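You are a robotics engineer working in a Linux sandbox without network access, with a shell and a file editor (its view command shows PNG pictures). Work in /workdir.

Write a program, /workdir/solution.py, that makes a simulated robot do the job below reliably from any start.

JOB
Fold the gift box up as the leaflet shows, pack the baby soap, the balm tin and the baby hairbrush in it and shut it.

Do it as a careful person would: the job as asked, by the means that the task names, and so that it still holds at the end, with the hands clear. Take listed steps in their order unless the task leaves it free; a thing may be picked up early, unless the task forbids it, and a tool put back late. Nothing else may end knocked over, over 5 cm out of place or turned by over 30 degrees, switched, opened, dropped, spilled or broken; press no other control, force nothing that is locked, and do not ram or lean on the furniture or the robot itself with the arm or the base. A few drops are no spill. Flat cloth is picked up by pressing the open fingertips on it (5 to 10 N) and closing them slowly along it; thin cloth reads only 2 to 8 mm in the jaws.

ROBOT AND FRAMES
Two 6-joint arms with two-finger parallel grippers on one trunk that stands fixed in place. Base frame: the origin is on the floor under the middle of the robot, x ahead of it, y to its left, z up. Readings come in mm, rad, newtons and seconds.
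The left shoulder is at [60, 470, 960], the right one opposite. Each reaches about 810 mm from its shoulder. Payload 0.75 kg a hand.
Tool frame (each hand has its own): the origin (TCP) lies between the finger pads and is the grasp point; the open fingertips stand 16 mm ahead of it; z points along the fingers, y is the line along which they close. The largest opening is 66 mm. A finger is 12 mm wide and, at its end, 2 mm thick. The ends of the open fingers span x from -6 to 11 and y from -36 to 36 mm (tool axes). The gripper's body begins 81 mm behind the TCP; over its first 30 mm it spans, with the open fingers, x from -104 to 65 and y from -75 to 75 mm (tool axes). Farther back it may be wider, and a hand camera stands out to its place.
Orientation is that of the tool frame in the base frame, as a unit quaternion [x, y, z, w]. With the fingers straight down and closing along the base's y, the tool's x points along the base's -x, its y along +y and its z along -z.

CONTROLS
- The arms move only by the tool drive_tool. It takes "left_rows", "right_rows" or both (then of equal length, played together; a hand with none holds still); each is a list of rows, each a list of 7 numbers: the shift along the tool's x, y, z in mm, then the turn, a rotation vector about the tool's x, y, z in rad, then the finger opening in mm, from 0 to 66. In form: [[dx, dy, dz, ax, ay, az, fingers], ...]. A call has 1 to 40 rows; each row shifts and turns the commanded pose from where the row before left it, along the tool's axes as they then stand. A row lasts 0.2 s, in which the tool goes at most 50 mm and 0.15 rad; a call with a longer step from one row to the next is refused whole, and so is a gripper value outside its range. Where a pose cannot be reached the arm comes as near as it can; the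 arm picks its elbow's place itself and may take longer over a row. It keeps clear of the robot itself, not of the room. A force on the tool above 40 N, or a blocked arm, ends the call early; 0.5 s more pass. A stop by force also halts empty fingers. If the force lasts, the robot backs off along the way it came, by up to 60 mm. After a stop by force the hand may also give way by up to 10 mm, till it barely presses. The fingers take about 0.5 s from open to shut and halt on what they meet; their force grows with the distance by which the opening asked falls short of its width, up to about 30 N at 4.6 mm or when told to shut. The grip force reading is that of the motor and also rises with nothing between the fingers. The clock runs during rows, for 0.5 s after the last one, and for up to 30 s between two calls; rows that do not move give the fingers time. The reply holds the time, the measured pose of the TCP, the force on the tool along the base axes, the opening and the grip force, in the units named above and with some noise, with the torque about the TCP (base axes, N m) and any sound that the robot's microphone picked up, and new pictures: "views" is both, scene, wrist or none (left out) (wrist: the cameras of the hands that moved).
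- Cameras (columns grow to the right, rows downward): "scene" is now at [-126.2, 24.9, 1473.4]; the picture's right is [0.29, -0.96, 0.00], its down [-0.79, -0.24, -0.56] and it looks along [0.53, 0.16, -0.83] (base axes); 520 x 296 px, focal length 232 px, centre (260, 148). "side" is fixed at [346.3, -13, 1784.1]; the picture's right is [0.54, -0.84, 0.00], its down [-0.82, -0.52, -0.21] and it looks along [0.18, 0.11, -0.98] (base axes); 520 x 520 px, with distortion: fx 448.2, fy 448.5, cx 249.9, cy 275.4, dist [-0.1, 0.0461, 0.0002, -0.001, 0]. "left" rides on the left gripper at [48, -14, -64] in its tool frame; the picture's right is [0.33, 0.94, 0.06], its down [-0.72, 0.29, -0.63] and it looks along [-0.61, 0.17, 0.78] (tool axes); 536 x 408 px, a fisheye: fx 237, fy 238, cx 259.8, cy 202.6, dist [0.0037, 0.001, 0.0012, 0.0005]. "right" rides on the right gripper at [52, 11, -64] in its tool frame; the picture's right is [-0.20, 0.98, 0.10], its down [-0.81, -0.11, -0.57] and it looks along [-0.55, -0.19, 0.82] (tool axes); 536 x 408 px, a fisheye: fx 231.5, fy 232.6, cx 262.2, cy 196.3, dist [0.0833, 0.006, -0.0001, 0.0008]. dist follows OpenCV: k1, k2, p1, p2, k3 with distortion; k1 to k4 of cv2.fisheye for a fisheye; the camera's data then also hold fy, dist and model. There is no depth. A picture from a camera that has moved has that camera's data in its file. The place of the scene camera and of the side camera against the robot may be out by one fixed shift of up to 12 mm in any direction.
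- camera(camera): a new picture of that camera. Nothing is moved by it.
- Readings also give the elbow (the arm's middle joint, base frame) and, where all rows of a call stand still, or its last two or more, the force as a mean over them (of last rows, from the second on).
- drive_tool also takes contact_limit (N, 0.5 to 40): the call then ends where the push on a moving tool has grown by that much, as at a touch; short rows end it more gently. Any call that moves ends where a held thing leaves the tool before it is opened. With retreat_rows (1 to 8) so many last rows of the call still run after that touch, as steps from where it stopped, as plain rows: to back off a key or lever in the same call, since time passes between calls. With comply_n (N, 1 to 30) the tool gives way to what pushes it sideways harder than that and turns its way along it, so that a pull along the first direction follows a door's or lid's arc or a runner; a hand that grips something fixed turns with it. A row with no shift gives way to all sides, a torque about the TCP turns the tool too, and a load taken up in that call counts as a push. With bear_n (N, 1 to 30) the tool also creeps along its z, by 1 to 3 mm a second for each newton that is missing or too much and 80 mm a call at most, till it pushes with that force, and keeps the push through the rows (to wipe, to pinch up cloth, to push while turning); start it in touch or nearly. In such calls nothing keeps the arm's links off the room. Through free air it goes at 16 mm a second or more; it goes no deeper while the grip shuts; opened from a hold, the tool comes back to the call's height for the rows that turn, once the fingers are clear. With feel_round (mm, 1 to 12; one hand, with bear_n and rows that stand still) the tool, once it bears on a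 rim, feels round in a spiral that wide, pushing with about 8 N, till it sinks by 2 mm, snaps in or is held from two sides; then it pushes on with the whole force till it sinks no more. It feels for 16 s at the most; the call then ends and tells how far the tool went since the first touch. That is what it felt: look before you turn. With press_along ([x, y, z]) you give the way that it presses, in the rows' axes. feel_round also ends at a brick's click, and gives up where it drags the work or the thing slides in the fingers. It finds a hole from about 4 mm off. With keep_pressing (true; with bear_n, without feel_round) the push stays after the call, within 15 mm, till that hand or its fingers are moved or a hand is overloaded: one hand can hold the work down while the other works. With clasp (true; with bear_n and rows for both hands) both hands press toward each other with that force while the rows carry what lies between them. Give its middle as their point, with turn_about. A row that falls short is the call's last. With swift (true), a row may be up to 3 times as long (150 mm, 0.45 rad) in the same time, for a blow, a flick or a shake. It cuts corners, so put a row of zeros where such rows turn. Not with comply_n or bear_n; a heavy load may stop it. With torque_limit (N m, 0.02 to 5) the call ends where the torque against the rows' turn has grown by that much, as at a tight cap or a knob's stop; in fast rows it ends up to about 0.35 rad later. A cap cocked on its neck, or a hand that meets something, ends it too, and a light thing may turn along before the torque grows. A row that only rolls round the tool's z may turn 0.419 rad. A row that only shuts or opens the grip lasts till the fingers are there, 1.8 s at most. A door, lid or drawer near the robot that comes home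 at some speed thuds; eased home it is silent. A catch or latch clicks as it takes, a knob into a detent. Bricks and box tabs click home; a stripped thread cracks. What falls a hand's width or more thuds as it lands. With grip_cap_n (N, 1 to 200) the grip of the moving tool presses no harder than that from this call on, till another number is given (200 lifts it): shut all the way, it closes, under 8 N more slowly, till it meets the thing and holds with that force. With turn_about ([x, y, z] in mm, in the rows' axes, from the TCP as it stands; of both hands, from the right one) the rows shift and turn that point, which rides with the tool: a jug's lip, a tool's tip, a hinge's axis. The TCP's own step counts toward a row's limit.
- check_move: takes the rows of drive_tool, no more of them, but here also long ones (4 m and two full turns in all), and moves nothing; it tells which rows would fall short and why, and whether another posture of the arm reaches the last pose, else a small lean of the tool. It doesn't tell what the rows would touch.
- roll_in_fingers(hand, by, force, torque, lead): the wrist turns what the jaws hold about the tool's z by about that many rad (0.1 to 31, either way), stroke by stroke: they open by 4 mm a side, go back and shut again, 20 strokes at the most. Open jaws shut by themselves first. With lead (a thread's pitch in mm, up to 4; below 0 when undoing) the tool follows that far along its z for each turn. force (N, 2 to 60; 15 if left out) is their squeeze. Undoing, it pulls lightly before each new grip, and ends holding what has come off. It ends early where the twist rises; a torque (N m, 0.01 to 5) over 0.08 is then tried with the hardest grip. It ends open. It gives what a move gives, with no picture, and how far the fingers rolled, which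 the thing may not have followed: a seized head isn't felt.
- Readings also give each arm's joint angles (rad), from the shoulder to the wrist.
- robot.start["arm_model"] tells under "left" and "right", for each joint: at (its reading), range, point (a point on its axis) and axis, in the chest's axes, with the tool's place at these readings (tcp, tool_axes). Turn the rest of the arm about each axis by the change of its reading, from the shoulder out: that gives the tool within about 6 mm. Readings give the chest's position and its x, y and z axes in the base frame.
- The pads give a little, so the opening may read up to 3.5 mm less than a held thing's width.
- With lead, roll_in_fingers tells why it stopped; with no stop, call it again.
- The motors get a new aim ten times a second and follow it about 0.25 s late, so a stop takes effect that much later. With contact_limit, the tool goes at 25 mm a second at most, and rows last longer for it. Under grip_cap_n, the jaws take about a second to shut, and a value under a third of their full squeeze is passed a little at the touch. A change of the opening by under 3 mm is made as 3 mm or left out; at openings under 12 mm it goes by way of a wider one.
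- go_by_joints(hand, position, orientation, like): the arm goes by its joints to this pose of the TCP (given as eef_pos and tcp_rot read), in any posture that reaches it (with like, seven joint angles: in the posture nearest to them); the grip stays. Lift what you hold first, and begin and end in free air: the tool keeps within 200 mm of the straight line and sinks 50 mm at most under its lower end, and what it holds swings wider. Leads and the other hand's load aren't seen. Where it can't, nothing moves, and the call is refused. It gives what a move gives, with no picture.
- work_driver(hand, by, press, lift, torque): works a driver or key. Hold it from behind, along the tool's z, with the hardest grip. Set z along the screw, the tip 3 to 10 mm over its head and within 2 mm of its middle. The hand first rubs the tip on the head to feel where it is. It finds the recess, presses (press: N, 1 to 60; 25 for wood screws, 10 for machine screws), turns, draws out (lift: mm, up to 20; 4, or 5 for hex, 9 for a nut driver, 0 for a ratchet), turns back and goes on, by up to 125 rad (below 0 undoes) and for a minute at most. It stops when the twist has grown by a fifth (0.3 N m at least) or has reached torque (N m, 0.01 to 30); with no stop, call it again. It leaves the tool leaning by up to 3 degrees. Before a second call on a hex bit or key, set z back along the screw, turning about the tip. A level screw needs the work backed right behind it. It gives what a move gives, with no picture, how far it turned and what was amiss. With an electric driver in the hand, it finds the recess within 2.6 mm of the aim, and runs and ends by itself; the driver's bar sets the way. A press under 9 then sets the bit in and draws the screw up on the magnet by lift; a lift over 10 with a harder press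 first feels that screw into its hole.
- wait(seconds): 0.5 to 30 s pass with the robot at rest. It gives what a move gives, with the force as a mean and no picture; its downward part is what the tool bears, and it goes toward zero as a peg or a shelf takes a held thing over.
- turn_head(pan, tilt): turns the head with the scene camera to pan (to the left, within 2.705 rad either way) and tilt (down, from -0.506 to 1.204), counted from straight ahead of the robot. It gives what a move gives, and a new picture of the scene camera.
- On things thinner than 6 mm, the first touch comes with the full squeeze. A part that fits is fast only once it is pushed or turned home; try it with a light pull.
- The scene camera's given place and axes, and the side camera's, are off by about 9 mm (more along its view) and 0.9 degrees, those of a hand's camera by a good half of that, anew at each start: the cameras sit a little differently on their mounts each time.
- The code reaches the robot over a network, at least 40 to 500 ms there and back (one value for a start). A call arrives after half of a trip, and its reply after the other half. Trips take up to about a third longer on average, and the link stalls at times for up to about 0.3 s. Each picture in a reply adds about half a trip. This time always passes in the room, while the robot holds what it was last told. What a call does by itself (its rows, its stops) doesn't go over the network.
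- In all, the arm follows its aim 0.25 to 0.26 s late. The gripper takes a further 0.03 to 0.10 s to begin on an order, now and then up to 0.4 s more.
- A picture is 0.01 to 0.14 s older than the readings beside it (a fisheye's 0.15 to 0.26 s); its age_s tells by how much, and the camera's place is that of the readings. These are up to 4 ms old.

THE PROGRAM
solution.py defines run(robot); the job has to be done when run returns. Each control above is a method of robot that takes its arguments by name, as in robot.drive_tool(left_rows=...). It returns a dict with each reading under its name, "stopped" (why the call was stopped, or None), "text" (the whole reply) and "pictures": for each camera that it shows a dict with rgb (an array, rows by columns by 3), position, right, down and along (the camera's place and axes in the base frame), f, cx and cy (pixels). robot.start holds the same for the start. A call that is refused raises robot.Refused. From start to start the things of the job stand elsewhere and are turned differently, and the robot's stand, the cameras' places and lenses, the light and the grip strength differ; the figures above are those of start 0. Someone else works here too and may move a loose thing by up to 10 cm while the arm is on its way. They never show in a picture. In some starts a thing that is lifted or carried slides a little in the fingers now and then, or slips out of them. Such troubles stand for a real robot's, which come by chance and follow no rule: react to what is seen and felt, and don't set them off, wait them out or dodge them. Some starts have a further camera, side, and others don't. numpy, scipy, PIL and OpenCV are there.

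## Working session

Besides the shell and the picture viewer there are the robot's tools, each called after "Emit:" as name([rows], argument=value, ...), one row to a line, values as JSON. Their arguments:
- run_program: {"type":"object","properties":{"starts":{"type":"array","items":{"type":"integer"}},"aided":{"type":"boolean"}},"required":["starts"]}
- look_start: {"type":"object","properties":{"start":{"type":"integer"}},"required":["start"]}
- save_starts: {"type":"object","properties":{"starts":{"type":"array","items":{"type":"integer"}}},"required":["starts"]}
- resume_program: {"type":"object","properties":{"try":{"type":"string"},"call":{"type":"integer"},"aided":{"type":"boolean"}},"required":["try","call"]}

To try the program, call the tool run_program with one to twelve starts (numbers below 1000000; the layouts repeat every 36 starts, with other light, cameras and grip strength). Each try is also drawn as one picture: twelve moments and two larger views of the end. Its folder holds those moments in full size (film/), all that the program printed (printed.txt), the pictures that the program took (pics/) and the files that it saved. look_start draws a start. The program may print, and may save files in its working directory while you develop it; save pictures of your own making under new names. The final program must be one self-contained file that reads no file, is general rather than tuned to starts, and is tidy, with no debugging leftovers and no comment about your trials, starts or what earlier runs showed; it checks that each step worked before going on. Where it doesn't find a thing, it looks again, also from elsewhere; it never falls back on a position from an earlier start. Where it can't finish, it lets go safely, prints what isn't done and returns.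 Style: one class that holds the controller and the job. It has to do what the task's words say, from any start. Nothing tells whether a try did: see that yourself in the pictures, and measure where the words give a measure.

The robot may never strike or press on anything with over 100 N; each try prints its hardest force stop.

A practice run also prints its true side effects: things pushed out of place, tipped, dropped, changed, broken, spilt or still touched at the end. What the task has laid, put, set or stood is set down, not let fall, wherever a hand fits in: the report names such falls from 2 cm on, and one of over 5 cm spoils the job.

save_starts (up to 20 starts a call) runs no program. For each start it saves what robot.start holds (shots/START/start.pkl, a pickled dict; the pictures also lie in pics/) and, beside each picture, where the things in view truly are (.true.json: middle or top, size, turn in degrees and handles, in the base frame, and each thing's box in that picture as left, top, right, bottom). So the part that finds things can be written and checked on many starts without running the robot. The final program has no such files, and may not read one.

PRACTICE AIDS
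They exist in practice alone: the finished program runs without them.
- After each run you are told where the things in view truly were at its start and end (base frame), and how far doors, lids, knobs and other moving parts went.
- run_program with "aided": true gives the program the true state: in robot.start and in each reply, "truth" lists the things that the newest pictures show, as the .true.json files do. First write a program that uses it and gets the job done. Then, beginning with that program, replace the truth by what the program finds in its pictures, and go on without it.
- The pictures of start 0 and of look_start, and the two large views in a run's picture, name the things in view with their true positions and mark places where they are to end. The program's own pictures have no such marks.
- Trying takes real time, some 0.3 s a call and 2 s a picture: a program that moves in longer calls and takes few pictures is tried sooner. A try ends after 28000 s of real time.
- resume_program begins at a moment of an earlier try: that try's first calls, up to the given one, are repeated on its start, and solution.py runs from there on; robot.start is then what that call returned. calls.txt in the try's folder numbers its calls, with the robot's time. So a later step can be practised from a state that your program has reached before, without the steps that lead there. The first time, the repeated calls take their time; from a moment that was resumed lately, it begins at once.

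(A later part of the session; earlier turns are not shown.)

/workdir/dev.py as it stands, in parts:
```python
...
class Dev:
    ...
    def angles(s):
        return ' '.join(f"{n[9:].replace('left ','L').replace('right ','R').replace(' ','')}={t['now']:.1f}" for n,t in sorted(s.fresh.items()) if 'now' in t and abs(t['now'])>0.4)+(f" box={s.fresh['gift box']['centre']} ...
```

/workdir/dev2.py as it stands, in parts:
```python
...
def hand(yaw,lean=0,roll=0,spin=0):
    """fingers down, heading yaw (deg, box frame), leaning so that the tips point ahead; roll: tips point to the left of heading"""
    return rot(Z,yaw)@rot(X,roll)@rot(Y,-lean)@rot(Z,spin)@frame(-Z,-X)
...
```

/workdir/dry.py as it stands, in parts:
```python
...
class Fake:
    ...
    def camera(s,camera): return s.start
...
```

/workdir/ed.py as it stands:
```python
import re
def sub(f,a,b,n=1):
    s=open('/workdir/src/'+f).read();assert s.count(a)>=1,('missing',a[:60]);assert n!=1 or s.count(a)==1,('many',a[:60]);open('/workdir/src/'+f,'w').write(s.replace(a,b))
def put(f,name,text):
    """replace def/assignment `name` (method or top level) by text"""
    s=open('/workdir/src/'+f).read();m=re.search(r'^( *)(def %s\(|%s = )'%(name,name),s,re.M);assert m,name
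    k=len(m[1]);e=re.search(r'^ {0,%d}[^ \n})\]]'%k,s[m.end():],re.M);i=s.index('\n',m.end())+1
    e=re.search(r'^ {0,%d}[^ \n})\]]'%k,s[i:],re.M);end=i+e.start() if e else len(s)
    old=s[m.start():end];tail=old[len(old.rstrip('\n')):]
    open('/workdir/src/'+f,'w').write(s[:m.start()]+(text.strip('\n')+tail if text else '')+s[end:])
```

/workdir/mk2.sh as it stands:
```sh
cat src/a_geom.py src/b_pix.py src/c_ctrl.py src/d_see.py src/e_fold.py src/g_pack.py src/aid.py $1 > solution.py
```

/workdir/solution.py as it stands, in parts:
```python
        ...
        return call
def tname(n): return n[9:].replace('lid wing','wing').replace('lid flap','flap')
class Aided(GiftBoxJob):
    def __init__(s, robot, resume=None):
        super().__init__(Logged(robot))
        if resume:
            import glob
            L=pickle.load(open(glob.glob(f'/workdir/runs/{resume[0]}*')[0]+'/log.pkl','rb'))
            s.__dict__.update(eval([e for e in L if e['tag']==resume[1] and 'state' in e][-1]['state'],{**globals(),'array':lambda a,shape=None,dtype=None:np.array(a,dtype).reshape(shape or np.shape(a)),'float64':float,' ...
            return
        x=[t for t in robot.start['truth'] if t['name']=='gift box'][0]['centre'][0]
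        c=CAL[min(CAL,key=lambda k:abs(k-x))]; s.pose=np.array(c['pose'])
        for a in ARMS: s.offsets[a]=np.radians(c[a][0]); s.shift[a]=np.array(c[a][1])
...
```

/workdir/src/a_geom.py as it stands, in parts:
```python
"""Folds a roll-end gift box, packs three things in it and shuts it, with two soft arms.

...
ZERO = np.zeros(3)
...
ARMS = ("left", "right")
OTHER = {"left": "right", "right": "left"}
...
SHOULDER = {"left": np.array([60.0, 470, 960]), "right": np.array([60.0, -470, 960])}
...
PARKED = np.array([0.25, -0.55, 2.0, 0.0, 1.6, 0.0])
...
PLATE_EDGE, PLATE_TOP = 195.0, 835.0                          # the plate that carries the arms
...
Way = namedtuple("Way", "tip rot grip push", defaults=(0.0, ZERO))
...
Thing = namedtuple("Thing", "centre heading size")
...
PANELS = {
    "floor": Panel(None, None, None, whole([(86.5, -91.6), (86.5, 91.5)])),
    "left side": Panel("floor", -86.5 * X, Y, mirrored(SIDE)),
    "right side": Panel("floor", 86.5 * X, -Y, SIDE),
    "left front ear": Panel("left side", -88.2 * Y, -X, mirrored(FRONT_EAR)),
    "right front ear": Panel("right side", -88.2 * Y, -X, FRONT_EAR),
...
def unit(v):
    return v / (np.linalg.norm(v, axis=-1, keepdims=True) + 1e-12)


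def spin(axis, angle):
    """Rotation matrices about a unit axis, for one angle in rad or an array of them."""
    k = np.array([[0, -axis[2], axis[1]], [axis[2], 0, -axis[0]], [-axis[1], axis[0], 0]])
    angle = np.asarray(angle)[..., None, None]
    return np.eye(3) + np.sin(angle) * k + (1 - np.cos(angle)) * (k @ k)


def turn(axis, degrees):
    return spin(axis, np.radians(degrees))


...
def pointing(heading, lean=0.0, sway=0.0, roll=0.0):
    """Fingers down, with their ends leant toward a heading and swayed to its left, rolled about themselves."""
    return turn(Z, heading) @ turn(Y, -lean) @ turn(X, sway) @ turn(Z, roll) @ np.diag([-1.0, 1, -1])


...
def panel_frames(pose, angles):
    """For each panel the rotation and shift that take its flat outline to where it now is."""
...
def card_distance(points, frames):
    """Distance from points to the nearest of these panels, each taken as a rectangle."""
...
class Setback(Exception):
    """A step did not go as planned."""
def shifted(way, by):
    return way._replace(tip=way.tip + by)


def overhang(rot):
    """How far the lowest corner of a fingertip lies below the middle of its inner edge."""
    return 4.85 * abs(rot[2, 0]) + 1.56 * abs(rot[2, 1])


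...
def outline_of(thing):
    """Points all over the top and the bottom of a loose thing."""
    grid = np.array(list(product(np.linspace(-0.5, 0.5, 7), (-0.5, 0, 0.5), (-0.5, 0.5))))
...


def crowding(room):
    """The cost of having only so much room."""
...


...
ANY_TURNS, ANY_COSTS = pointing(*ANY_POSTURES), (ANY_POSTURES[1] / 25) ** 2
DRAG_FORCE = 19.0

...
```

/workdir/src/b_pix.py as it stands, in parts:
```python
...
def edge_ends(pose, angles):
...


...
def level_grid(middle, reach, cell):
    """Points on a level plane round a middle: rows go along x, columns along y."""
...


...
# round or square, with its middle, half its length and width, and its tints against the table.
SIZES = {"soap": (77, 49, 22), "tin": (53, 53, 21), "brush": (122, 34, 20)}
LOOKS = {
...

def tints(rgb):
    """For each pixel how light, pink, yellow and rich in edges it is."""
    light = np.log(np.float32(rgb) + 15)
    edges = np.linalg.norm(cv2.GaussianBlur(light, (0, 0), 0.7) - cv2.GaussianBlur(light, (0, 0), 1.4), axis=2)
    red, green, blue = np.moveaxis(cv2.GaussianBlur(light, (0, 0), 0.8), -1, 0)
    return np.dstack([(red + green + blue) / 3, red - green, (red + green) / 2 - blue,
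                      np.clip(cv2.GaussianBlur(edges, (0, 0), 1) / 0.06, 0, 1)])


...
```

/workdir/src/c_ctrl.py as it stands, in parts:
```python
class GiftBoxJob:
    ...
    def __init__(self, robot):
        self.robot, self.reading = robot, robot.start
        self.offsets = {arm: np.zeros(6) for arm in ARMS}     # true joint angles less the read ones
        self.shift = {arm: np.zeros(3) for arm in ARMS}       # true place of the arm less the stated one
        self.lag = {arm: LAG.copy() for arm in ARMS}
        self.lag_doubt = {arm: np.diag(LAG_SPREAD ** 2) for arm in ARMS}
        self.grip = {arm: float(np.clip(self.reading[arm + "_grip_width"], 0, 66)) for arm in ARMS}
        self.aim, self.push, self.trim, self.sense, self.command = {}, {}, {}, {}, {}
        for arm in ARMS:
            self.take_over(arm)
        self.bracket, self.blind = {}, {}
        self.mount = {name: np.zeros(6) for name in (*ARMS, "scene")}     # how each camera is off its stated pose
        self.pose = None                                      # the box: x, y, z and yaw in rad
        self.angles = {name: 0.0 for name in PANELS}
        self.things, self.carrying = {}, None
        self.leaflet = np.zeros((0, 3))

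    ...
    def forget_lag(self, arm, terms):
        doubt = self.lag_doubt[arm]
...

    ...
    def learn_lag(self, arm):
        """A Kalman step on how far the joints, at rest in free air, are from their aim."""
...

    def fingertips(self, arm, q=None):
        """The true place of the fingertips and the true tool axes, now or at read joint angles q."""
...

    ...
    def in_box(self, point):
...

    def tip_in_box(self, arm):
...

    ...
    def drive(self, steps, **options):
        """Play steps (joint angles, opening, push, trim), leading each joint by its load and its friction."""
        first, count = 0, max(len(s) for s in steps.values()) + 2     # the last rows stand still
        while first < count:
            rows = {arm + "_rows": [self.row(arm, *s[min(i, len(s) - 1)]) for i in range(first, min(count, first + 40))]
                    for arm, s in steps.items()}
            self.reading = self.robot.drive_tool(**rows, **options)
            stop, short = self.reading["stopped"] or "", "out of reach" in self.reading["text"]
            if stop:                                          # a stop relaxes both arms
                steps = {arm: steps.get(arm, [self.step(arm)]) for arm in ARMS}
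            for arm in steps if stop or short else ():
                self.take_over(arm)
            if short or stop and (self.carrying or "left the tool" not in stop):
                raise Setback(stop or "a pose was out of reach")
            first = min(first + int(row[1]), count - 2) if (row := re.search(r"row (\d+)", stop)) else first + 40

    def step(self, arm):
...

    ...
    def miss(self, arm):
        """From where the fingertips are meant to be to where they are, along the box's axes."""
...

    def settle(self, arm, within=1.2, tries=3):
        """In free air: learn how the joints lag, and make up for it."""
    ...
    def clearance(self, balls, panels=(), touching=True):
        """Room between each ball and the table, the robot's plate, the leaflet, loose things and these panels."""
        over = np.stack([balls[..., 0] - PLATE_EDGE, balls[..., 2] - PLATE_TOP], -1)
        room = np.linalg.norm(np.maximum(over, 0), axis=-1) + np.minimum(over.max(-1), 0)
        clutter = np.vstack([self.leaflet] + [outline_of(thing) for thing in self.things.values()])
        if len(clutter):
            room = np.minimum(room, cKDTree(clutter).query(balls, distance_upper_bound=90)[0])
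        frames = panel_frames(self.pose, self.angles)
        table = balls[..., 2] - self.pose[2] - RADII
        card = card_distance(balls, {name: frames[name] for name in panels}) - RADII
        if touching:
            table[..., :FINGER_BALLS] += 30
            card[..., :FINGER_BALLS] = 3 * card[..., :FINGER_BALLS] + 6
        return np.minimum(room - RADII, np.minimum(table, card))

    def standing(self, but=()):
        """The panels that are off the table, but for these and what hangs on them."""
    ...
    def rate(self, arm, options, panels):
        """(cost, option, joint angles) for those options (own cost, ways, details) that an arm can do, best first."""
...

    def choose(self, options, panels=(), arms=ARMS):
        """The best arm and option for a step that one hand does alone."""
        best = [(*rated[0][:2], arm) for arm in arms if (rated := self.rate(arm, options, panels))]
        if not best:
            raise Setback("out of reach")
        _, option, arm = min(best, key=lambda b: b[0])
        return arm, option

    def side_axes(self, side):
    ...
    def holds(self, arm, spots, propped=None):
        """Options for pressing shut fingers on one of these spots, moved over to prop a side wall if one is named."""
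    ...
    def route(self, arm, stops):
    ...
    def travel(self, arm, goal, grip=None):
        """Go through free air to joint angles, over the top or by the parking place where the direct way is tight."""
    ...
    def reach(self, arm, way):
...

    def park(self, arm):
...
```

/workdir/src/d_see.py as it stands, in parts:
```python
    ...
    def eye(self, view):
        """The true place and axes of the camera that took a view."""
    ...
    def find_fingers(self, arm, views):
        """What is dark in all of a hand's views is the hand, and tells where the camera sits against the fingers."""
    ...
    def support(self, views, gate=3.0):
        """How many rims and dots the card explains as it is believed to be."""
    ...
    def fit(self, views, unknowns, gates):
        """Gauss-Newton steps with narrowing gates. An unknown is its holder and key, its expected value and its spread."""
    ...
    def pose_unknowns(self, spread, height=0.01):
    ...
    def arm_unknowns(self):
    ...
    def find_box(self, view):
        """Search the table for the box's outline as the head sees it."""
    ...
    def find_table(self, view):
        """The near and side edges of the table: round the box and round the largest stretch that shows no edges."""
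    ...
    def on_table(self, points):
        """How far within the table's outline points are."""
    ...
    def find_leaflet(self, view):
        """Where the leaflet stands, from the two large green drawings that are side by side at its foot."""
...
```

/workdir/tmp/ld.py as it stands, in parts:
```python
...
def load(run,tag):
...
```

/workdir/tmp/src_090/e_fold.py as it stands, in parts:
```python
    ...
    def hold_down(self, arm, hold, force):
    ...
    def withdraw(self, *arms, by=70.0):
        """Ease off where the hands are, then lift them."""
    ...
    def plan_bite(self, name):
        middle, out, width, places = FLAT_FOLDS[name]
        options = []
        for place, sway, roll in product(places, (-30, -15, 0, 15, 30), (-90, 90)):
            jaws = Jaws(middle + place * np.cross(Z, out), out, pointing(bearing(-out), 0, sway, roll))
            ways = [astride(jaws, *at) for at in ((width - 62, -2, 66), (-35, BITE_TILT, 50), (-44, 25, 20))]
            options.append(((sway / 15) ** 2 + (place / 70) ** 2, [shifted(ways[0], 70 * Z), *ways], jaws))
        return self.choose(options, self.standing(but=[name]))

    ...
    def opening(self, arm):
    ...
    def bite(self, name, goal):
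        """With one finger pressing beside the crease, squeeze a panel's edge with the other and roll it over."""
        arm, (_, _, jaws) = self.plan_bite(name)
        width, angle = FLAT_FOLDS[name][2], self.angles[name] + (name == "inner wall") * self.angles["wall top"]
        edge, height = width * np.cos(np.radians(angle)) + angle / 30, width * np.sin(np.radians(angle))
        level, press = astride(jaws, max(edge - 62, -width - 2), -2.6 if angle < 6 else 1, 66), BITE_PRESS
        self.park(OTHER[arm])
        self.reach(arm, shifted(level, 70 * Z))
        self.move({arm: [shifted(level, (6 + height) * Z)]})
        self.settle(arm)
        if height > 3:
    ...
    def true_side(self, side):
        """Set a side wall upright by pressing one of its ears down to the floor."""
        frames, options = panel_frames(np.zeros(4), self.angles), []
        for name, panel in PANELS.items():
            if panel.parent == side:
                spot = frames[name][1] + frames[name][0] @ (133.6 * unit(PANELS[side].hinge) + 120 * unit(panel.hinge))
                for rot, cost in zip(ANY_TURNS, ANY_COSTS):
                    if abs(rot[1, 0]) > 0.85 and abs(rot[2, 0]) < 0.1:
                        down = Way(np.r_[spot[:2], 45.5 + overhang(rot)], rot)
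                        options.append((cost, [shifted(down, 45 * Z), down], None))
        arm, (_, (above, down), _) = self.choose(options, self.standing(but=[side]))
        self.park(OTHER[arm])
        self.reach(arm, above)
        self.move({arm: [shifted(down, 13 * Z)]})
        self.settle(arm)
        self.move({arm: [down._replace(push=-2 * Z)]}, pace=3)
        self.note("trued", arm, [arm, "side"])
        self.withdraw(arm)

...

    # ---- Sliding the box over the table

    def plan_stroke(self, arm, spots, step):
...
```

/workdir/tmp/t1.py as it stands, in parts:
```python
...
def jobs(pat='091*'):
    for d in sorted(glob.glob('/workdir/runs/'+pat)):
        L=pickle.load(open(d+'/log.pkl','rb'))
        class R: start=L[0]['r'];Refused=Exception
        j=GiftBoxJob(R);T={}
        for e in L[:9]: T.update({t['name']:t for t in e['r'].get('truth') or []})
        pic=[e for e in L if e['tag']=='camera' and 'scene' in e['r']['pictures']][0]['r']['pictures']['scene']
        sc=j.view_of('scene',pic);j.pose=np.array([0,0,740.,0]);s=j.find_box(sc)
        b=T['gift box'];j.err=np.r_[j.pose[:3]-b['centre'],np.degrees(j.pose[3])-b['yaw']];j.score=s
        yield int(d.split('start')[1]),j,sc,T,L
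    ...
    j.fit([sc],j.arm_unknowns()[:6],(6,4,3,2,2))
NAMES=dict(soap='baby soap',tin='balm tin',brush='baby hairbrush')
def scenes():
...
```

```bash
cd /workdir && export OMP_NUM_THREADS=1 && cat >> src/b_pix.py <<'E'


EYE_TO_TIP = np.array([-46.0, 0, 80])


def in_sight(directions):
    """Whether directions in a tool's axes are in its camera's picture, clear of the open fingers."""
    pitch = np.degrees(np.arctan2(-directions[..., 0], directions[..., 2]))
    return (pitch > -6) & (pitch < 70) & (abs(directions[..., 1]) < np.where(pitch < 27, 0.72, 0.28))
E
cat >> src/d_see.py <<'E'

    # ---- Looking

    def head_view(self):
        for arm in sorted(ARMS, key=lambda arm: -self.fingertips(arm)[0][2]):
            self.park(arm)
        return self.snap("scene")

    def outlooks(self, eyes, points):
        """Options for holding an open hand's camera at one of these (cost, place), by how many points it sees."""
        return [(own + cost / 2 + 15 * (1 - share), [Way(eye + rot @ EYE_TO_TIP, rot, 66.0)], None) for own, eye in eyes
                for rot, cost, share in zip(ANY_TURNS, ANY_COSTS, in_sight(unit(points - eye) @ ANY_TURNS).mean(1))
                if share > 0.3]

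    def hand_view(self, eye, points, arms=ARMS):
        eyes = [(np.hypot(x, y) / 12, np.add(eye, (x, y, 0))) for x, y in product((-90, -45, 0, 45, 90), repeat=2)]
        arm, (_, (way,), _) = self.choose(self.outlooks(eyes, points), self.standing(), arms)
        self.park(OTHER[arm])
        self.reach(arm, way)
        return self.snap(arm)

    def calibrate(self, count, heights):
        """Look at the flat box in unlike postures, to learn how the arms and cameras differ from their readings."""
        views = [self.head_view()]
        self.find_box(views[0])
        before, outline = self.pose.copy(), edge_ends(np.zeros(4), self.angles)[0]
        eyes = self.in_box(np.array(list(product((300, 390, 480), range(-150, 351, 100), self.pose[2] + np.array(heights)))))
        options = self.outlooks([(np.hypot(eye[0], eye[1] - 60) / 80, eye) for eye in eyes], outline[::2])
        for arm in ARMS:
            costs, _, postures = zip(*self.rate(arm, options, ()))
            costs, postures, apart, own = np.array(costs), np.array(postures), 3.0, []
            for _ in range(count):
                q = postures[np.argmax(apart - costs / 5)]
                apart = np.minimum(apart, np.linalg.norm((postures - q) * [3, 3, 2, 1, 1.5, 0.7], axis=1))
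                self.forget_lag(arm, np.r_[18:24])
                self.travel(arm, q, 66.0)
                self.learn_lag(arm)
                own.append(self.snap(arm))
            self.park(arm)
            self.find_fingers(arm, own)
            views += map(self.without_hand, own)
        self.find_box(self.head_view())
        if np.linalg.norm(self.pose - before) > 5:
            raise Setback("the box was moved")
        self.fit(views, self.pose_unknowns(30, 30) + self.arm_unknowns(), (80, 70, 60, 45, 30, 20, 12, 8, 5, 3, 3))
        for arm in ARMS:
            if np.median([self.support([view]) for view in views if view.name == arm]) < 40:
                raise Setback("a hand's pictures do not fit the box")

    def scan(self, views, name, angles, pull=0.0):
        """Set a hinge to the angle that explains the views best."""
        before, scores = self.angles[name], []
        for self.angles[name] in angles:
            scores.append(self.support(views, 4) - pull * abs(self.angles[name] - before))
        self.angles[name] = float(angles[np.argmax(scores)])

    def look(self, *moved):
        """Find the box, and measure its pose and its hinges, of which the named ones may be anywhere."""
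        head, before = self.head_view(), self.pose.copy()
        self.find_box(head)
        if np.linalg.norm((self.pose - before) * [1, 1, 1, 200]) < 10:
            self.pose = before
        outline = edge_ends(np.zeros(4), self.angles)[0]
        height = 195 + max(0, outline[:, 2].max() - 70)
        views = [self.hand_view((0, y, height), outline[abs(outline[:, 1] - y) < 180]) for y in (-20, 190)]
        self.measure(views, moved)
        return head

    def measure(self, views, moved):
        def hinges(names, spread):
            return [(self.angles, name, self.angles[name], spread) for name in names]

        others = [name for name in self.standing() if name not in moved]
        self.fit(views, self.pose_unknowns(8), (20, 12, 7, 4))
        for name in moved + moved[:-1]:
            self.scan(views, name, np.arange(-45 if "ear" in name else 0, 121, 3), 0.03)
        self.fit(views, self.pose_unknowns(4) + hinges(moved, 5) + hinges(others, 2), (6, 4, 3, 2))
E
python3 - <<'E'
from ed import *
import re
s=open('src/e_fold.py').read()
s=re.sub(r'^ *(self\.(note|ang|mark)\(|print\().*\n','',s,flags=re.M)
i=s.index('\n    # ---- Sliding the box');open('src/e_fold.py','w').write(s[:i]);open('src/f_slide.py','w').write(s[i:])
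sub('c_ctrl.py','''        self.pose = None                                      # the box: x, y, z and yaw in rad
''','''        self.pose = np.array([0, 0, PLATE_TOP - 95, 0])       # the box: x, y, z and yaw in rad, until it is seen
        self.margin = 50.0                                    # kept from everything until the arms are calibrated
''')
sub('c_ctrl.py','self.leaflet = np.zeros((0, 3))','self.leaflet, self.table = np.zeros((0, 3)), None')
sub('c_ctrl.py','distance_upper_bound=90','distance_upper_bound=90 + self.margin')
sub('c_ctrl.py','np.minimum(table, card))','np.minimum(table, card)) - self.margin')
sub('e_fold.py','product(places, (-30, -15, 0, 15, 30), (-90, 90))','product(places, (-36, -27, -15, 0, 15, 27, 36), (-90, 90))')
sub('e_fold.py','arm, (_, _, jaws) = self.plan_bite','_, arm, (_, _, jaws) = self.plan_bite')
sub('e_fold.py','arm, (_, (above, down), _) = self.choose','_, arm, (_, (above, down), _) = self.choose',2)
sub('d_see.py','arm, (_, (way,), _) = self.choose','_, arm, (_, (way,), _) = self.choose')
put('c_ctrl.py','choose','''
    def choose(self, options, panels=(), arms=ARMS):
        """The best (cost, arm, option) for a step that one hand does alone."""
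        best = [(cost, arm, option) for arm in arms for cost, option, _ in self.rate(arm, options, panels)[:1]]
        if not best:
            raise Setback("out of reach")
        return min(best, key=lambda b: b[0])
''')
E
cat > src/f_slide.py <<'E'

    # ---- Sliding the box over the table

    def plan_stroke(self, arm, spots, step):
        """The best (cost, ways) to press on one of these spots (cost, x, y) and take it through a step of the box's pose."""
        shift, options = step[:3] @ spin(Z, self.pose[3]), []
        for own, *spot in spots:
            for cost, (above, down), _ in self.holds(arm, [spot]):
                tips = [spin(Z, t * step[3]) @ down.tip + t * shift for t in np.linspace(0, 1, 4)]
                pushes = DRAG_FORCE * (0.5 * unit(np.gradient(tips, axis=0)) - Z)
                options.append((own + cost, [above, *[Way(tip, down.rot, 0.0, push) for tip, push in zip(tips, pushes)]], None))
        rated = self.rate(arm, options, self.standing())
        return (rated[0][0], rated[0][1][1]) if rated else (np.inf, None)

    def plan_slide(self, gap):
        """Strokes that take the box some of the way: of both hands, which can turn it too, or of one."""
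        flat = set(PANELS) - set(self.standing())
        ends = {"right": (("inner wall", -170), ("front wall", -116), ("floor", -30), ("floor", 40)),
                "left": (("lid", 280), ("lid", 220))}
        ahead, plans = unit(gap[:3]) @ spin(Z, self.pose[3]), []
        middle = [(abs(np.cross(ahead, [x, y - BALANCE, 0])[2]) / 8 + np.hypot(x, y - BALANCE) / 60
                   + max(0, -ahead @ [x, y - BALANCE, 0]) / 10, x, y)
                  for x, y in product((-65, -30, 0, 30, 65), (-55, -20, 15, 50, 68, 116, 170, 230))]
        for share in (1, 0.7, 0.4):
            both = {arm: self.plan_stroke(arm, [(n + abs(x) / 50, x, y) for n, (name, y) in enumerate(ends[arm])
                                                for x in (-50, 0, 50) if name in flat], share * gap) for arm in ARMS}
            for own, strokes in [(0, both)] + [(1 + 60 * abs(gap[3]), {arm: self.plan_stroke(arm, middle, share * gap * [1, 1, 0, 0])})
                                               for arm in ARMS]:
                plans.append((own + 25 * (1 - share) + max(cost for cost, _ in strokes.values()), strokes))
        cost, strokes = min(plans, key=lambda plan: plan[0])
        if np.isinf(cost):
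            raise Setback("the box is out of reach")
        return {arm: ways for arm, (_, ways) in strokes.items()}

    def slide_box(self, goal, within=12):
        for _ in range(7):
            self.clear_way(np.linspace(self.pose, goal, 6))
            strokes = self.plan_slide((goal - self.pose) * [1, 1, 0, 1])
            for arm, ways in strokes.items():
                self.hold_down(arm, ways[:2], DRAG_FORCE)
            self.move({arm: ways[1:2] for arm, ways in strokes.items()})
            self.move({arm: ways[2:] for arm, ways in strokes.items()}, pace=6)
            self.withdraw(*strokes)
            self.find_box(self.head_view())
            if np.linalg.norm((goal - self.pose) * [1, 1, 0, 150]) < within:
                return
        raise Setback("the box does not slide as it should")

    def berths(self):
        """Poses in which the box lies safely on the table, clear of the leaflet, and how far from handy each is."""
        poses = np.array(list(product(range(340, 501, 15), range(-160, 161, 20), [self.pose[2]], np.radians(range(-30, 46, 15)))))
        turns = np.swapaxes(spin(Z, poses[:, 3]), 1, 2)
        footing = self.on_table(poses[:, None, :3] + np.array(list(product((-80, 80), (-60, 250), [0]))) @ turns).min(1)
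        outline = poses[:, None, :3] + edge_ends(np.zeros(4), self.angles)[0, ::3] @ turns
        room = cKDTree(self.leaflet).query(outline)[0].min(1)
        costs = np.hypot((poses[:, 0] - 408 - 100 * poses[:, 3]) / 20, (poses[:, 1] - 20) / 35) + 6 * abs(poses[:, 3])
        costs += np.maximum(10 - footing, 0) / 3 + np.maximum(100 - room, 0) / 15
        able = (footing > -25) & (room > 30)
        return poses[able], costs[able]

    def bring_within_reach(self, plan):
        """Slide the box where a step is much easier there than here."""
        def cost_at(pose):
            here, things = self.pose, self.things
            self.pose, self.things = pose, {}
            try:
                return plan()[0]
            except Setback:
                return np.inf
            finally:
                self.pose, self.things = here, things

        poses, costs = self.berths()
        best, goal = cost_at(self.pose) - 14, None
        costs = costs + np.linalg.norm((poses - self.pose) * [1, 1, 0, 200], axis=1) / 40
        for k in np.argsort(costs)[:400]:
            if costs[k] + 4 >= best:
                break
            if (cost := costs[k] + cost_at(poses[k])) < best:
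                best, goal = cost, poses[k]
        if goal is not None:
            self.slide_box(goal)
            self.look()
E
cat > src/g_pack.py <<'E'

    # ---- Carrying the loose things

    def find_things(self, view):
        """Look over the table for the things that are not packed."""
        for name in SIZES:
            if name not in self.packed:
                self.things.pop(name, None)
        for name in SIZES:
            if name not in self.packed:
                for _, thing in self.sightings(view, name, np.array([480, 0, self.pose[2]]), (300, 620), 4, headings(name, 15))[:1]:
                    self.things[name] = thing

    def close_look(self, name, place, arms=ARMS):
        """A thing as a hand's camera sees it at or near a place, or None."""
        centre = self.in_box(place)
        view = self.hand_view(centre + 180 * Z, centre + 50 * turn(Z, np.arange(0, 360, 30)) @ X, arms)
        for _, rough in self.sightings(view, name, place, (150, 150), 3, headings(name, 10))[:1]:
            for score, thing in self.sightings(view, name, rough.centre, (90, 90), 1.5, rough.heading + np.arange(-6, 7, 2))[:1]:
                return thing if score > 0.45 else None

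    def grasps(self, name):
        thing, options = self.things[name], []
        centre, heading = self.in_box(thing.centre), thing.heading - np.degrees(self.pose[3])
        sways = (0, 10, 18, 25, 31, 37) if name == "brush" else (0, 8, 14)
        for about, lean, sway in product(range(0, 360, 30 if name == "tin" else 180), range(-45, 46, 9), {*sways, *np.negative(sways)}):
            rot = pointing(heading + about, lean, sway)
            height = overhang(rot) + GRIP_WIDTH[name] / 2 * abs(rot[2, 1])
            tip = np.r_[centre[:2], GRIP_HEIGHT[name]] + rot[:, 2] * (height - GRIP_HEIGHT[name]) / rot[2, 2]
            grasp = Way(tip, rot, min(66.0, GRIP_WIDTH[name] + 24))
            options.append(((lean / 25) ** 2 + (sway / 10) ** 2, [shifted(grasp, 40 * Z), grasp], None))
        del self.things[name]
        rated = {arm: self.rate(arm, options, self.standing())[:30] for arm in ARMS}
        self.things[name] = thing
        return rated

    def plan_carry(self, name, places, arms=ARMS):
        """The best (cost, arm, grasp, release, thing as laid) that take a thing to one of these places (cost, thing)."""
        grasps, thing, plans = self.grasps(name), self.things.pop(name), []
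        for arm in arms:
            near = sorted((place for place in places if np.linalg.norm(place[1].centre - SHOULDER[arm]) < 720), key=lambda p: p[0])
            options = []
            for (cost, (_, (_, grasp), _), _), (own, laid) in product(grasps[arm], near[:100] + near[100::15]):
                rot = turn(Z, laid.heading - thing.heading)
                tip = rot @ (grasp.tip - self.in_box(thing.centre)) + self.in_box(laid.centre)
                release = Way(tip, rot @ grasp.rot, GRIP_WIDTH[name] + 12)
                options.append((cost + own, [shifted(release, 70 * Z), release], (grasp, release, laid)))
            plans += [(cost, arm, *option[2]) for cost, option, _ in self.rate(arm, options, self.standing())[:1]]
        self.things[name] = thing
        if not plans:
            raise Setback(f"the {name} is out of reach")
        return min(plans, key=lambda plan: plan[0])

    def carry(self, name, places):
        arm = self.plan_carry(name, places)[1]
        thing = self.close_look(name, self.things.pop(name).centre, [arm])
        if thing is None:
            raise Setback(f"the {name} is not where it was")
        self.things[name] = thing
        _, arm, grasp, release, laid = self.plan_carry(name, places, [arm])
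        lift, raised = (72 if self.standing() else 40) * Z, abs(grasp.rot[2, 1]) * (grasp.grip - GRIP_WIDTH[name]) / 2 * Z
        self.reach(arm, shifted(grasp, lift + 10 * Z))
        self.move({arm: [shifted(grasp, raised + 28 * Z)]})
        self.settle(arm, within=2)
        self.move({arm: [shifted(grasp, raised)]}, pace=10)
        held, placed = grasp._replace(grip=0.0), release._replace(grip=0.0)
        self.move({arm: [held._replace(push=-1.5 * Z)] * 6}, grip_cap_n=9)
        del self.things[name]
        width = self.opening(arm)
        if not -13 < width - GRIP_WIDTH[name] < 8:
            raise Setback(f"the {name} is not in the hand")
        self.carrying = arm
        self.move({arm: [shifted(held, 15 * Z), shifted(held, lift)]}, pace=15)
        self.reach(arm, shifted(placed, lift))
        self.settle(arm, within=2.5)
        self.move({arm: [shifted(placed, 12 * Z), placed._replace(push=-1.5 * Z)]}, pace=12)
        if self.opening(arm) < width / 2:
            raise Setback(f"the {name} has slipped out")
        self.carrying = None
        self.move({arm: [release._replace(grip=min(66.0, width + 14))] * 3}, grip_cap_n=200)
        self.withdraw(arm, by=80)
        self.things[name] = laid

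    def places(self, name, centres, turns):
        """A thing as it would lie at these centres and headings, its outlines, and its room from the other things."""
        laid = [Thing(centre + SIZES[name][2] / 2 * Z, heading, np.array(SIZES[name])) for centre, heading in product(centres, turns)]
        outlines = np.array([outline_of(thing)[::2] for thing in laid])
        others = np.vstack([self.leaflet] + [outline_of(thing) for other, thing in self.things.items() if other != name])
        return laid, outlines, cKDTree(others).query(outlines)[0].min(1)

    def room_from(self, poses, points):
        return np.min([card_distance(points, panel_frames(pose, self.angles)) for pose in poses], axis=(0, -1))

    def places_aside(self, name, poses):
        """Free places on the table; the better the clearer of these poses of the box and the nearer the right hand."""
        centres = level_grid(np.array([430, -250, self.pose[2] - 1]), (180, 280), 20).reshape(-1, 3)
        laid, outlines, room = self.places(name, centres[self.on_table(centres) > 35], range(0, 360, 45))
        edge, in_way = self.on_table(outlines).min(1), self.room_from(poses, outlines)
        costs = crowding(edge) + crowding(room - 5) + crowding(self.room_from([self.pose], outlines) - 5)
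        costs += np.interp(in_way, (20, 28, 70), (40, 6, 0)) + np.linalg.norm(outlines.mean(1)[:, :2] - [400, -360], axis=1) / 40
        return [place for place in zip(costs, laid) if np.isfinite(place[0])]

    def clear_way(self, poses):
        """Put aside what would be touched by the box in these poses."""
        for _ in range(8):
            self.find_things(self.head_view())
            in_way = [name for name, thing in self.things.items()
                      if name not in self.packed and self.room_from(poses, outline_of(thing)) < 14]
            if not in_way:
                return
            name = min(in_way, key=lambda name: self.things[name].centre[1])
            self.carry(name, self.places_aside(name, poses))
        raise Setback("there is no room for the box")
E
cat > src/h_job.py <<'E'

    # ---- The job

    def survey(self):
        """Find the box, the table and the leaflet, and calibrate from a safe height."""
        self.drive({arm: [(q, 66.0, ZERO, np.zeros(6)) for q in self.route(arm, [PARKED])] for arm in ARMS})
        self.robot.turn_head(pan=0.12, tilt=0.88)
        view = self.snap("scene")
        if self.find_box(view) < 0.25:
            raise Setback("the box is not to be seen")
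        self.find_leaflet(view)
        self.calibrate(4, [280])
        self.find_leaflet(view)
        self.find_table(view)
        self.margin = 0.0

    def arrange(self):
        """Bring the box to where both hands reach it, with room round it."""
        poses, costs = self.berths()
        goal = poses[costs.argmin()]
        around = [goal + [x, y, 0, 0] for x, y in product((-25, 25), (-20, 20))]
        self.clear_way([*np.linspace(self.pose, goal, 6), *around])
        self.slide_box(goal)
E
python3 - <<'E'
from ed import *
sub('a_geom.py','DRAG_FORCE = 19.0','DRAG_FORCE, BALANCE = 19.0, 65.0')
sub('b_pix.py','SIZES = {"soap": (77, 49, 22), "tin": (53, 53, 21), "brush": (122, 34, 20)}','''SIZES = {"tin": (53, 53, 21), "soap": (77, 49, 22), "brush": (122, 34, 20)}
GRIP_WIDTH, GRIP_HEIGHT = {"tin": 52, "soap": 48, "brush": 18}, {"tin": 10, "soap": 10, "brush": 5}''')
sub('b_pix.py','def tints(rgb):','''def headings(name, step):
    return np.arange(0, 360, 360 if name == "tin" else step)


def tints(rgb):''')
sub('c_ctrl.py','self.things, self.carrying = {}, None','self.things, self.packed, self.carrying = {}, set(), None')
E
cat > src/aid.py <<'E'

import pickle, time, copy, builtins, glob
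np.set_printoptions(precision=2, suppress=True, linewidth=200)
class Logged:
    def __init__(s, robot): s.robot=robot; s.start=robot.start; s.Refused=robot.Refused; s.log=[dict(tag='start',r=robot.start)]; s.base=0
    def __getattr__(s, name):
        def call(**k):
            r=getattr(s.robot,name)(**k); s.log.append(dict(tag=name,r=r))
            if name=='drive_tool':
                if r['stopped']: print('   !',s.base+len(s.log)-1,r['stopped'][:160])
                for l in r['text'].split('\n'):
                    if 'reach' in l or 'heard' in l: print('   !',s.base+len(s.log)-1,l[:160])
            return r
        return call
def tname(n): return n[9:].replace('lid wing','wing').replace('lid flap','flap')
def short(n): return ''.join(w[0] for w in n.split()) if ' ' in n else n
I=lambda a,f='%.0f':','.join(f%x for x in a)
NAMES=dict(soap='baby soap',tin='balm tin',brush='baby hairbrush')
class Aided(GiftBoxJob):
    verbose=False;cheat=False
    def __init__(s, robot, resume=None):
        super().__init__(Logged(robot));s.T={}
        if resume:
            L=pickle.load(open(glob.glob(f'/workdir/runs/{resume[0]}*')[0]+'/log.pkl','rb'))
            s.restore([e for e in L if e.get('call')==resume[1]][-1]);s.robot.base=resume[1]
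    def restore(s,e):
        s.__dict__.update(copy.deepcopy(e['state']));s.things={k:Thing(*t) for k,t in s.things.items()}
    def n(s): return s.robot.base+len(s.robot.log)-1
    def state(s): return {**copy.deepcopy({k:v for k,v in s.__dict__.items() if k not in('robot','things','blind','verbose','cheat')}),'blind':dict(s.blind),'things':{k:tuple(t) for k,t in s.things.items()}}
    def mark(s, tag): s.robot.log[-1].update(mark=tag,call=s.n(),state=s.state())
    def snap(s,name):
        v=super().snap(name)
        if name=='scene': s.T={}
        s.T.update({t['name']:t for t in s.robot.log[-1]['r'].get('truth') or []});return v
    def move(s,ways,*a,**k):
        super().move(ways,*a,**k)
        if s.verbose:
            T={}
            for c in [*ways,'scene']: T.update({t['name']:t for t in s.robot.camera(camera=c).get('truth') or []})
            R=spin(Z,s.pose[3])
            print('  ',s.n(),*[f"{a[0]}:({I(s.tip_in_box(a))}) m({I(s.miss(a))}) F({I(np.array(s.reading[a+'_force'])@R)}) w{s.opening(a):.0f}" for a in ways],*[f"{short(tname(n))}={t['now']:.0f}" for n,t in sorted(T.items()) if 'now' in t and abs(t['now']-s.angles[tname(n)])>3])
    def calibrate(s,*a):
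        super().calibrate(*a);b=s.T.get('gift box',{'centre':s.pose[:3]})
        print(s.n(),'cal',I(s.pose*[1,1,1,57.3]),'err',I(s.pose[:3]-b['centre']),*[I(np.degrees(s.offsets[a]),'%.1f')+' '+I(s.shift[a]) for a in ARMS],'cpu %.0f'%time.process_time());s.mark('cal')
    def measure(s,views,moved):
        s.robot.log[-1].update(before=s.state(),moved=moved,views=[(v.name,v.picture,v.joints) for v in views]);p=s.pose.copy();A=dict(s.angles)
        super().measure(views,moved);T={tname(n):t['now'] for n,t in s.T.items() if 'now' in t}
        print(s.n(),'look',*(['d('+I((s.pose-p)*[1,1,1,57.3])+')'] if abs((s.pose-p)*[1,1,1,150]).max()>3 else []),*[f"{short(n)}={a:.0f}"+(f"/{T[n]:.0f}" if abs(T.get(n,a)-a)>1.5 else '') for n,a in s.angles.items() if abs(T.get(n,a)-a)>3 or abs(a-A[n])>3 or n in moved[:1]])
        if s.cheat: s.angles.update(T)
        s.mark('look')
    def close_look(s,name,*a):
        t=super().close_look(name,*a);T=s.T.get(NAMES[name]);b=s.T.get('gift box')
        print(s.n(),'see',name,t and I([*t.centre[:2],t.heading]),'%.2f'%s.last,t and T and b and 'err '+I([*(s.in_box(t.centre)-(np.array(T['centre'])-b['centre'])@spin(Z,s.pose[3]))[:2],(t.heading-T['yaw']+180)%360-180]));return t
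    def sightings(s,*a):
        r=super().sightings(*a);s.last=r[0][0] if r else 0;return r
    def carry(s,name,places):
        super().carry(name,places);t=s.things[name];print(s.n(),'laid',name,I([*t.centre[:2],t.heading]));s.mark('laid')
    def plan_slide(s,gap):
        r=super().plan_slide(gap);print(s.n(),'slide from',I(s.pose*[1,1,1,57.3]),'gap',I(gap*[1,1,1,57.3]),*[a[0]+'('+I(w[1].tip[:2])+')%.0f'%np.linalg.norm(w[-1].tip-w[1].tip) for a,w in r.items()]);s.mark('slide');return r
    def save(s): print('end',s.n(),'cpu %.0f'%time.process_time());pickle.dump(s.robot.log,open('log.pkl','wb'))
_out=open('out.txt','w')
def print(*a,**k): builtins.print(*a,**k,file=_out,flush=True)
E
echo 'cat src/[a-h]_*.py src/aid.py $1 > solution.py' > mk2.sh
cat > x.py <<'E'
def run(robot):
    j=Aided(robot)
    try:
        j.survey();j.mark('surveyed');j.arrange();j.calibrate(8,[150,220])
    except Exception:
        import traceback;print(traceback.format_exc()[-900:])
    j.save()
E
sh mk2.sh x.py; cat > tmp/p1.py <<'E'
__name__='x';exec(open('/workdir/tmp/t1.py').read())
for st,j,sc,T,L in scenes():
    if st>35 and st<38 or st>70: continue
    t=time.time();j.margin=0;j.find_table(sc);j.find_leaflet(sc)
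    for n in SIZES:
        if NAMES[n] in T: j.things[n]=Thing(np.array(T[NAMES[n]]['centre']),T[NAMES[n]]['yaw'],np.array(SIZES[n]))
    poses,costs=j.berths()
    if not len(poses): print(st,'none');continue
    goal=poses[costs.argmin()];P=[*np.linspace(j.pose,goal,6),*[goal+[x,y,0,0] for x,y in product((-25,25),(-20,20))]];s=f"{st} ({I(goal[[0,1,3]]*[1,1,57.3])}) {costs.min():.0f}"
    try:
      for k in range(8):
        w=[n for n,th in j.things.items() if j.room_from(P,outline_of(th))<14]
        if not w: break
        n=min(w,key=lambda n:j.things[n].centre[1]);c,arm,g,r,laid=j.plan_carry(n,j.places_aside(n,P));j.things[n]=laid;s+=f" {n[0]}{arm[0].upper()}{c:.0f}({I(laid.centre[:2])})"
      r=j.plan_slide((goal-j.pose));s+=' '+''.join(a[0] for a in r)
    except Setback as e: s+=' '+str(e)
    print(s,'%.0fs'%(time.time()-t),flush=True)
E
timeout 550 python3 tmp/p1.py
```

```text
38 (340,-100,0) 6 sR6(610,-230) bR16(590,-110) tR22(550,-290) lr 7s
39 (400,-20,-15) 3 tR0(410,-370) lr 8s
41 (385,-100,15) 6 tR4(570,-390) sR13(610,-290) lr 7s
46 (445,-40,0) 3 sR0(390,-370) bR13(490,-390) tR3(290,-390) lr 9s
47 (415,20,0) 0 tR3(390,-290) sR5(290,-290) bL48(330,-130) bR6(510,-270) lr 9s
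49 (445,0,0) 2 bR0(390,-370) sR10(510,-330) tR6(590,-390) l 8s
51 (415,20,0) 0 tR8(290,-270) sR9(390,-250) bL51(310,-130) bR12(610,-190) l 9s
54 (385,0,0) 2 tR1(390,-330) sR2(490,-330) bR10(610,-290) lr 9s
57 (415,20,0) 0 sR2(410,-290) tR4(510,-310) bR26(610,-250) lr 8s
63 (415,20,0) 0 sR1(410,-330) tR3(310,-310) lr 7s
67 (385,20,0) 1 sR2(390,-310) tR4(290,-310) bR19(530,-290) l 8s
70 (415,20,0) 0 tR0(390,-370) sR2(470,-310) l 7s
0 (490,-20,0) 4 bR1(430,-370) sR9(510,-370) tR5(590,-430) lr 7s
1 (445,20,0) 2 bR1(390,-350) sR5(510,-310) tR5(590,-370) lr 8s
2 (340,-100,0) 6 sR6(610,-230) bR16(590,-110) tR30(570,-10) lr 7s
3 (400,-20,-15) 3 tR0(410,-350) lr 6s
4 (460,0,0) 3 bR0(410,-370) tR2(350,-430) sR3(490,-310) lr 8s
5 (430,-80,30) 6 tR4(570,-390) sR17(610,-310) bL61(530,-10) bR46(470,-290) bR42(470,-290) bR42(470,-290) bR42(470,-290) bR42(470,-290) lr 10s
6 (460,-40,0) 3 tR0(410,-370) sR2(310,-370) bR17(390,-450) lr 9s
7 (400,20,0) 1 bR0(390,-370) tR2(450,-310) sR5(510,-410) lr 8s
8 (400,20,0) 0 tR2(390,-290) sR3(490,-290) bR11(610,-250) l 7s
9 (415,20,0) 0 bR1(410,-370) lr 6s
10 (445,-40,0) 3 sR0(390,-370) bR13(490,-390) tR4(290,-390) lr 8s
11 (415,20,0) 0 tR3(390,-290) sR5(490,-290) bL48(330,-130) bR7(610,-250) lr 9s
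12 (355,0,0) 3 bR0(390,-370) sR3(510,-310) tR4(290,-310) lr 9s
13 (445,0,0) 2 bR0(390,-370) sR9(470,-330) tR5(530,-410) l 8s
14 (415,20,0) 0 sR0(410,-350) tR2(350,-410) bR2(470,-430) lr 10s
15 (415,20,0) 0 tR7(610,-230) sR9(310,-270) bL51(310,-130) bR8(450,-270) l 9s
16 (415,20,0) 0 sR0(390,-370) lr 6s
17 (400,20,0) 2 tR0(410,-350) bR2(330,-390) sR3(490,-410) lr 9s
18 (370,20,0) 2 tR1(410,-330) sR3(310,-310) bR8(530,-310) lr 9s
19 (415,20,0) 0 bR4(390,-370) sR2(470,-310) tR3(310,-410) lr 8s
20 (415,20,0) 0 tR1(390,-330) sR3(490,-330) bR12(610,-290) lr 9s
21 (415,20,0) 0 sR2(430,-310) tR3(330,-290) bR24(570,-290) lr 8s
22 (415,20,0) 0 bR0(390,-370) sR2(490,-330) lr 7s
23 (415,20,0) 0 bR0(390,-370) sR2(470,-310) tR4(310,-410) lr 9s
24 (415,20,0) 0 sR0(390,-370) tR2(490,-370) bR8(390,-290) lr 8s
25 (415,20,0) 0 bR4(390,-290) sR6(610,-270) tR31(510,-270) l 8s
26 (415,20,0) 0 bR0(410,-370) sR2(330,-430) lr 8s
27 (415,20,0) 0 sR1(390,-330) tR2(490,-330) lr 8s
28 (385,60,0) 2 sR1(390,-310) bR7(530,-310) tR3(290,-310) l 9s
29 (415,20,0) 0 sR2(410,-290) bR5(550,-290) tR5(310,-290) lr 9s
30 (415,20,0) 0 bR1(390,-330) tR3(510,-330) sR11(610,-290) lr 9s
31 (385,20,0) 1 sR3(390,-290) tR4(490,-290) bR21(610,-290) l 8s
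32 (415,20,0) 0 sR0(390,-370) tR2(490,-370) lr 8s
33 (370,80,0) 3 sR0(390,-370) bR2(450,-290) tR4(490,-410) lr 8s
34 (400,20,0) 1 tR0(390,-370) sR2(470,-310) l 7s
35 (415,20,0) 0 tR0(390,-370) lr 7s
38 (340,-100,0) 6 sR6(610,-250) bR16(590,-130) tR20(570,-10) lr 8s
39 (400,-20,-15) 3 tR0(410,-370) lr 7s
```

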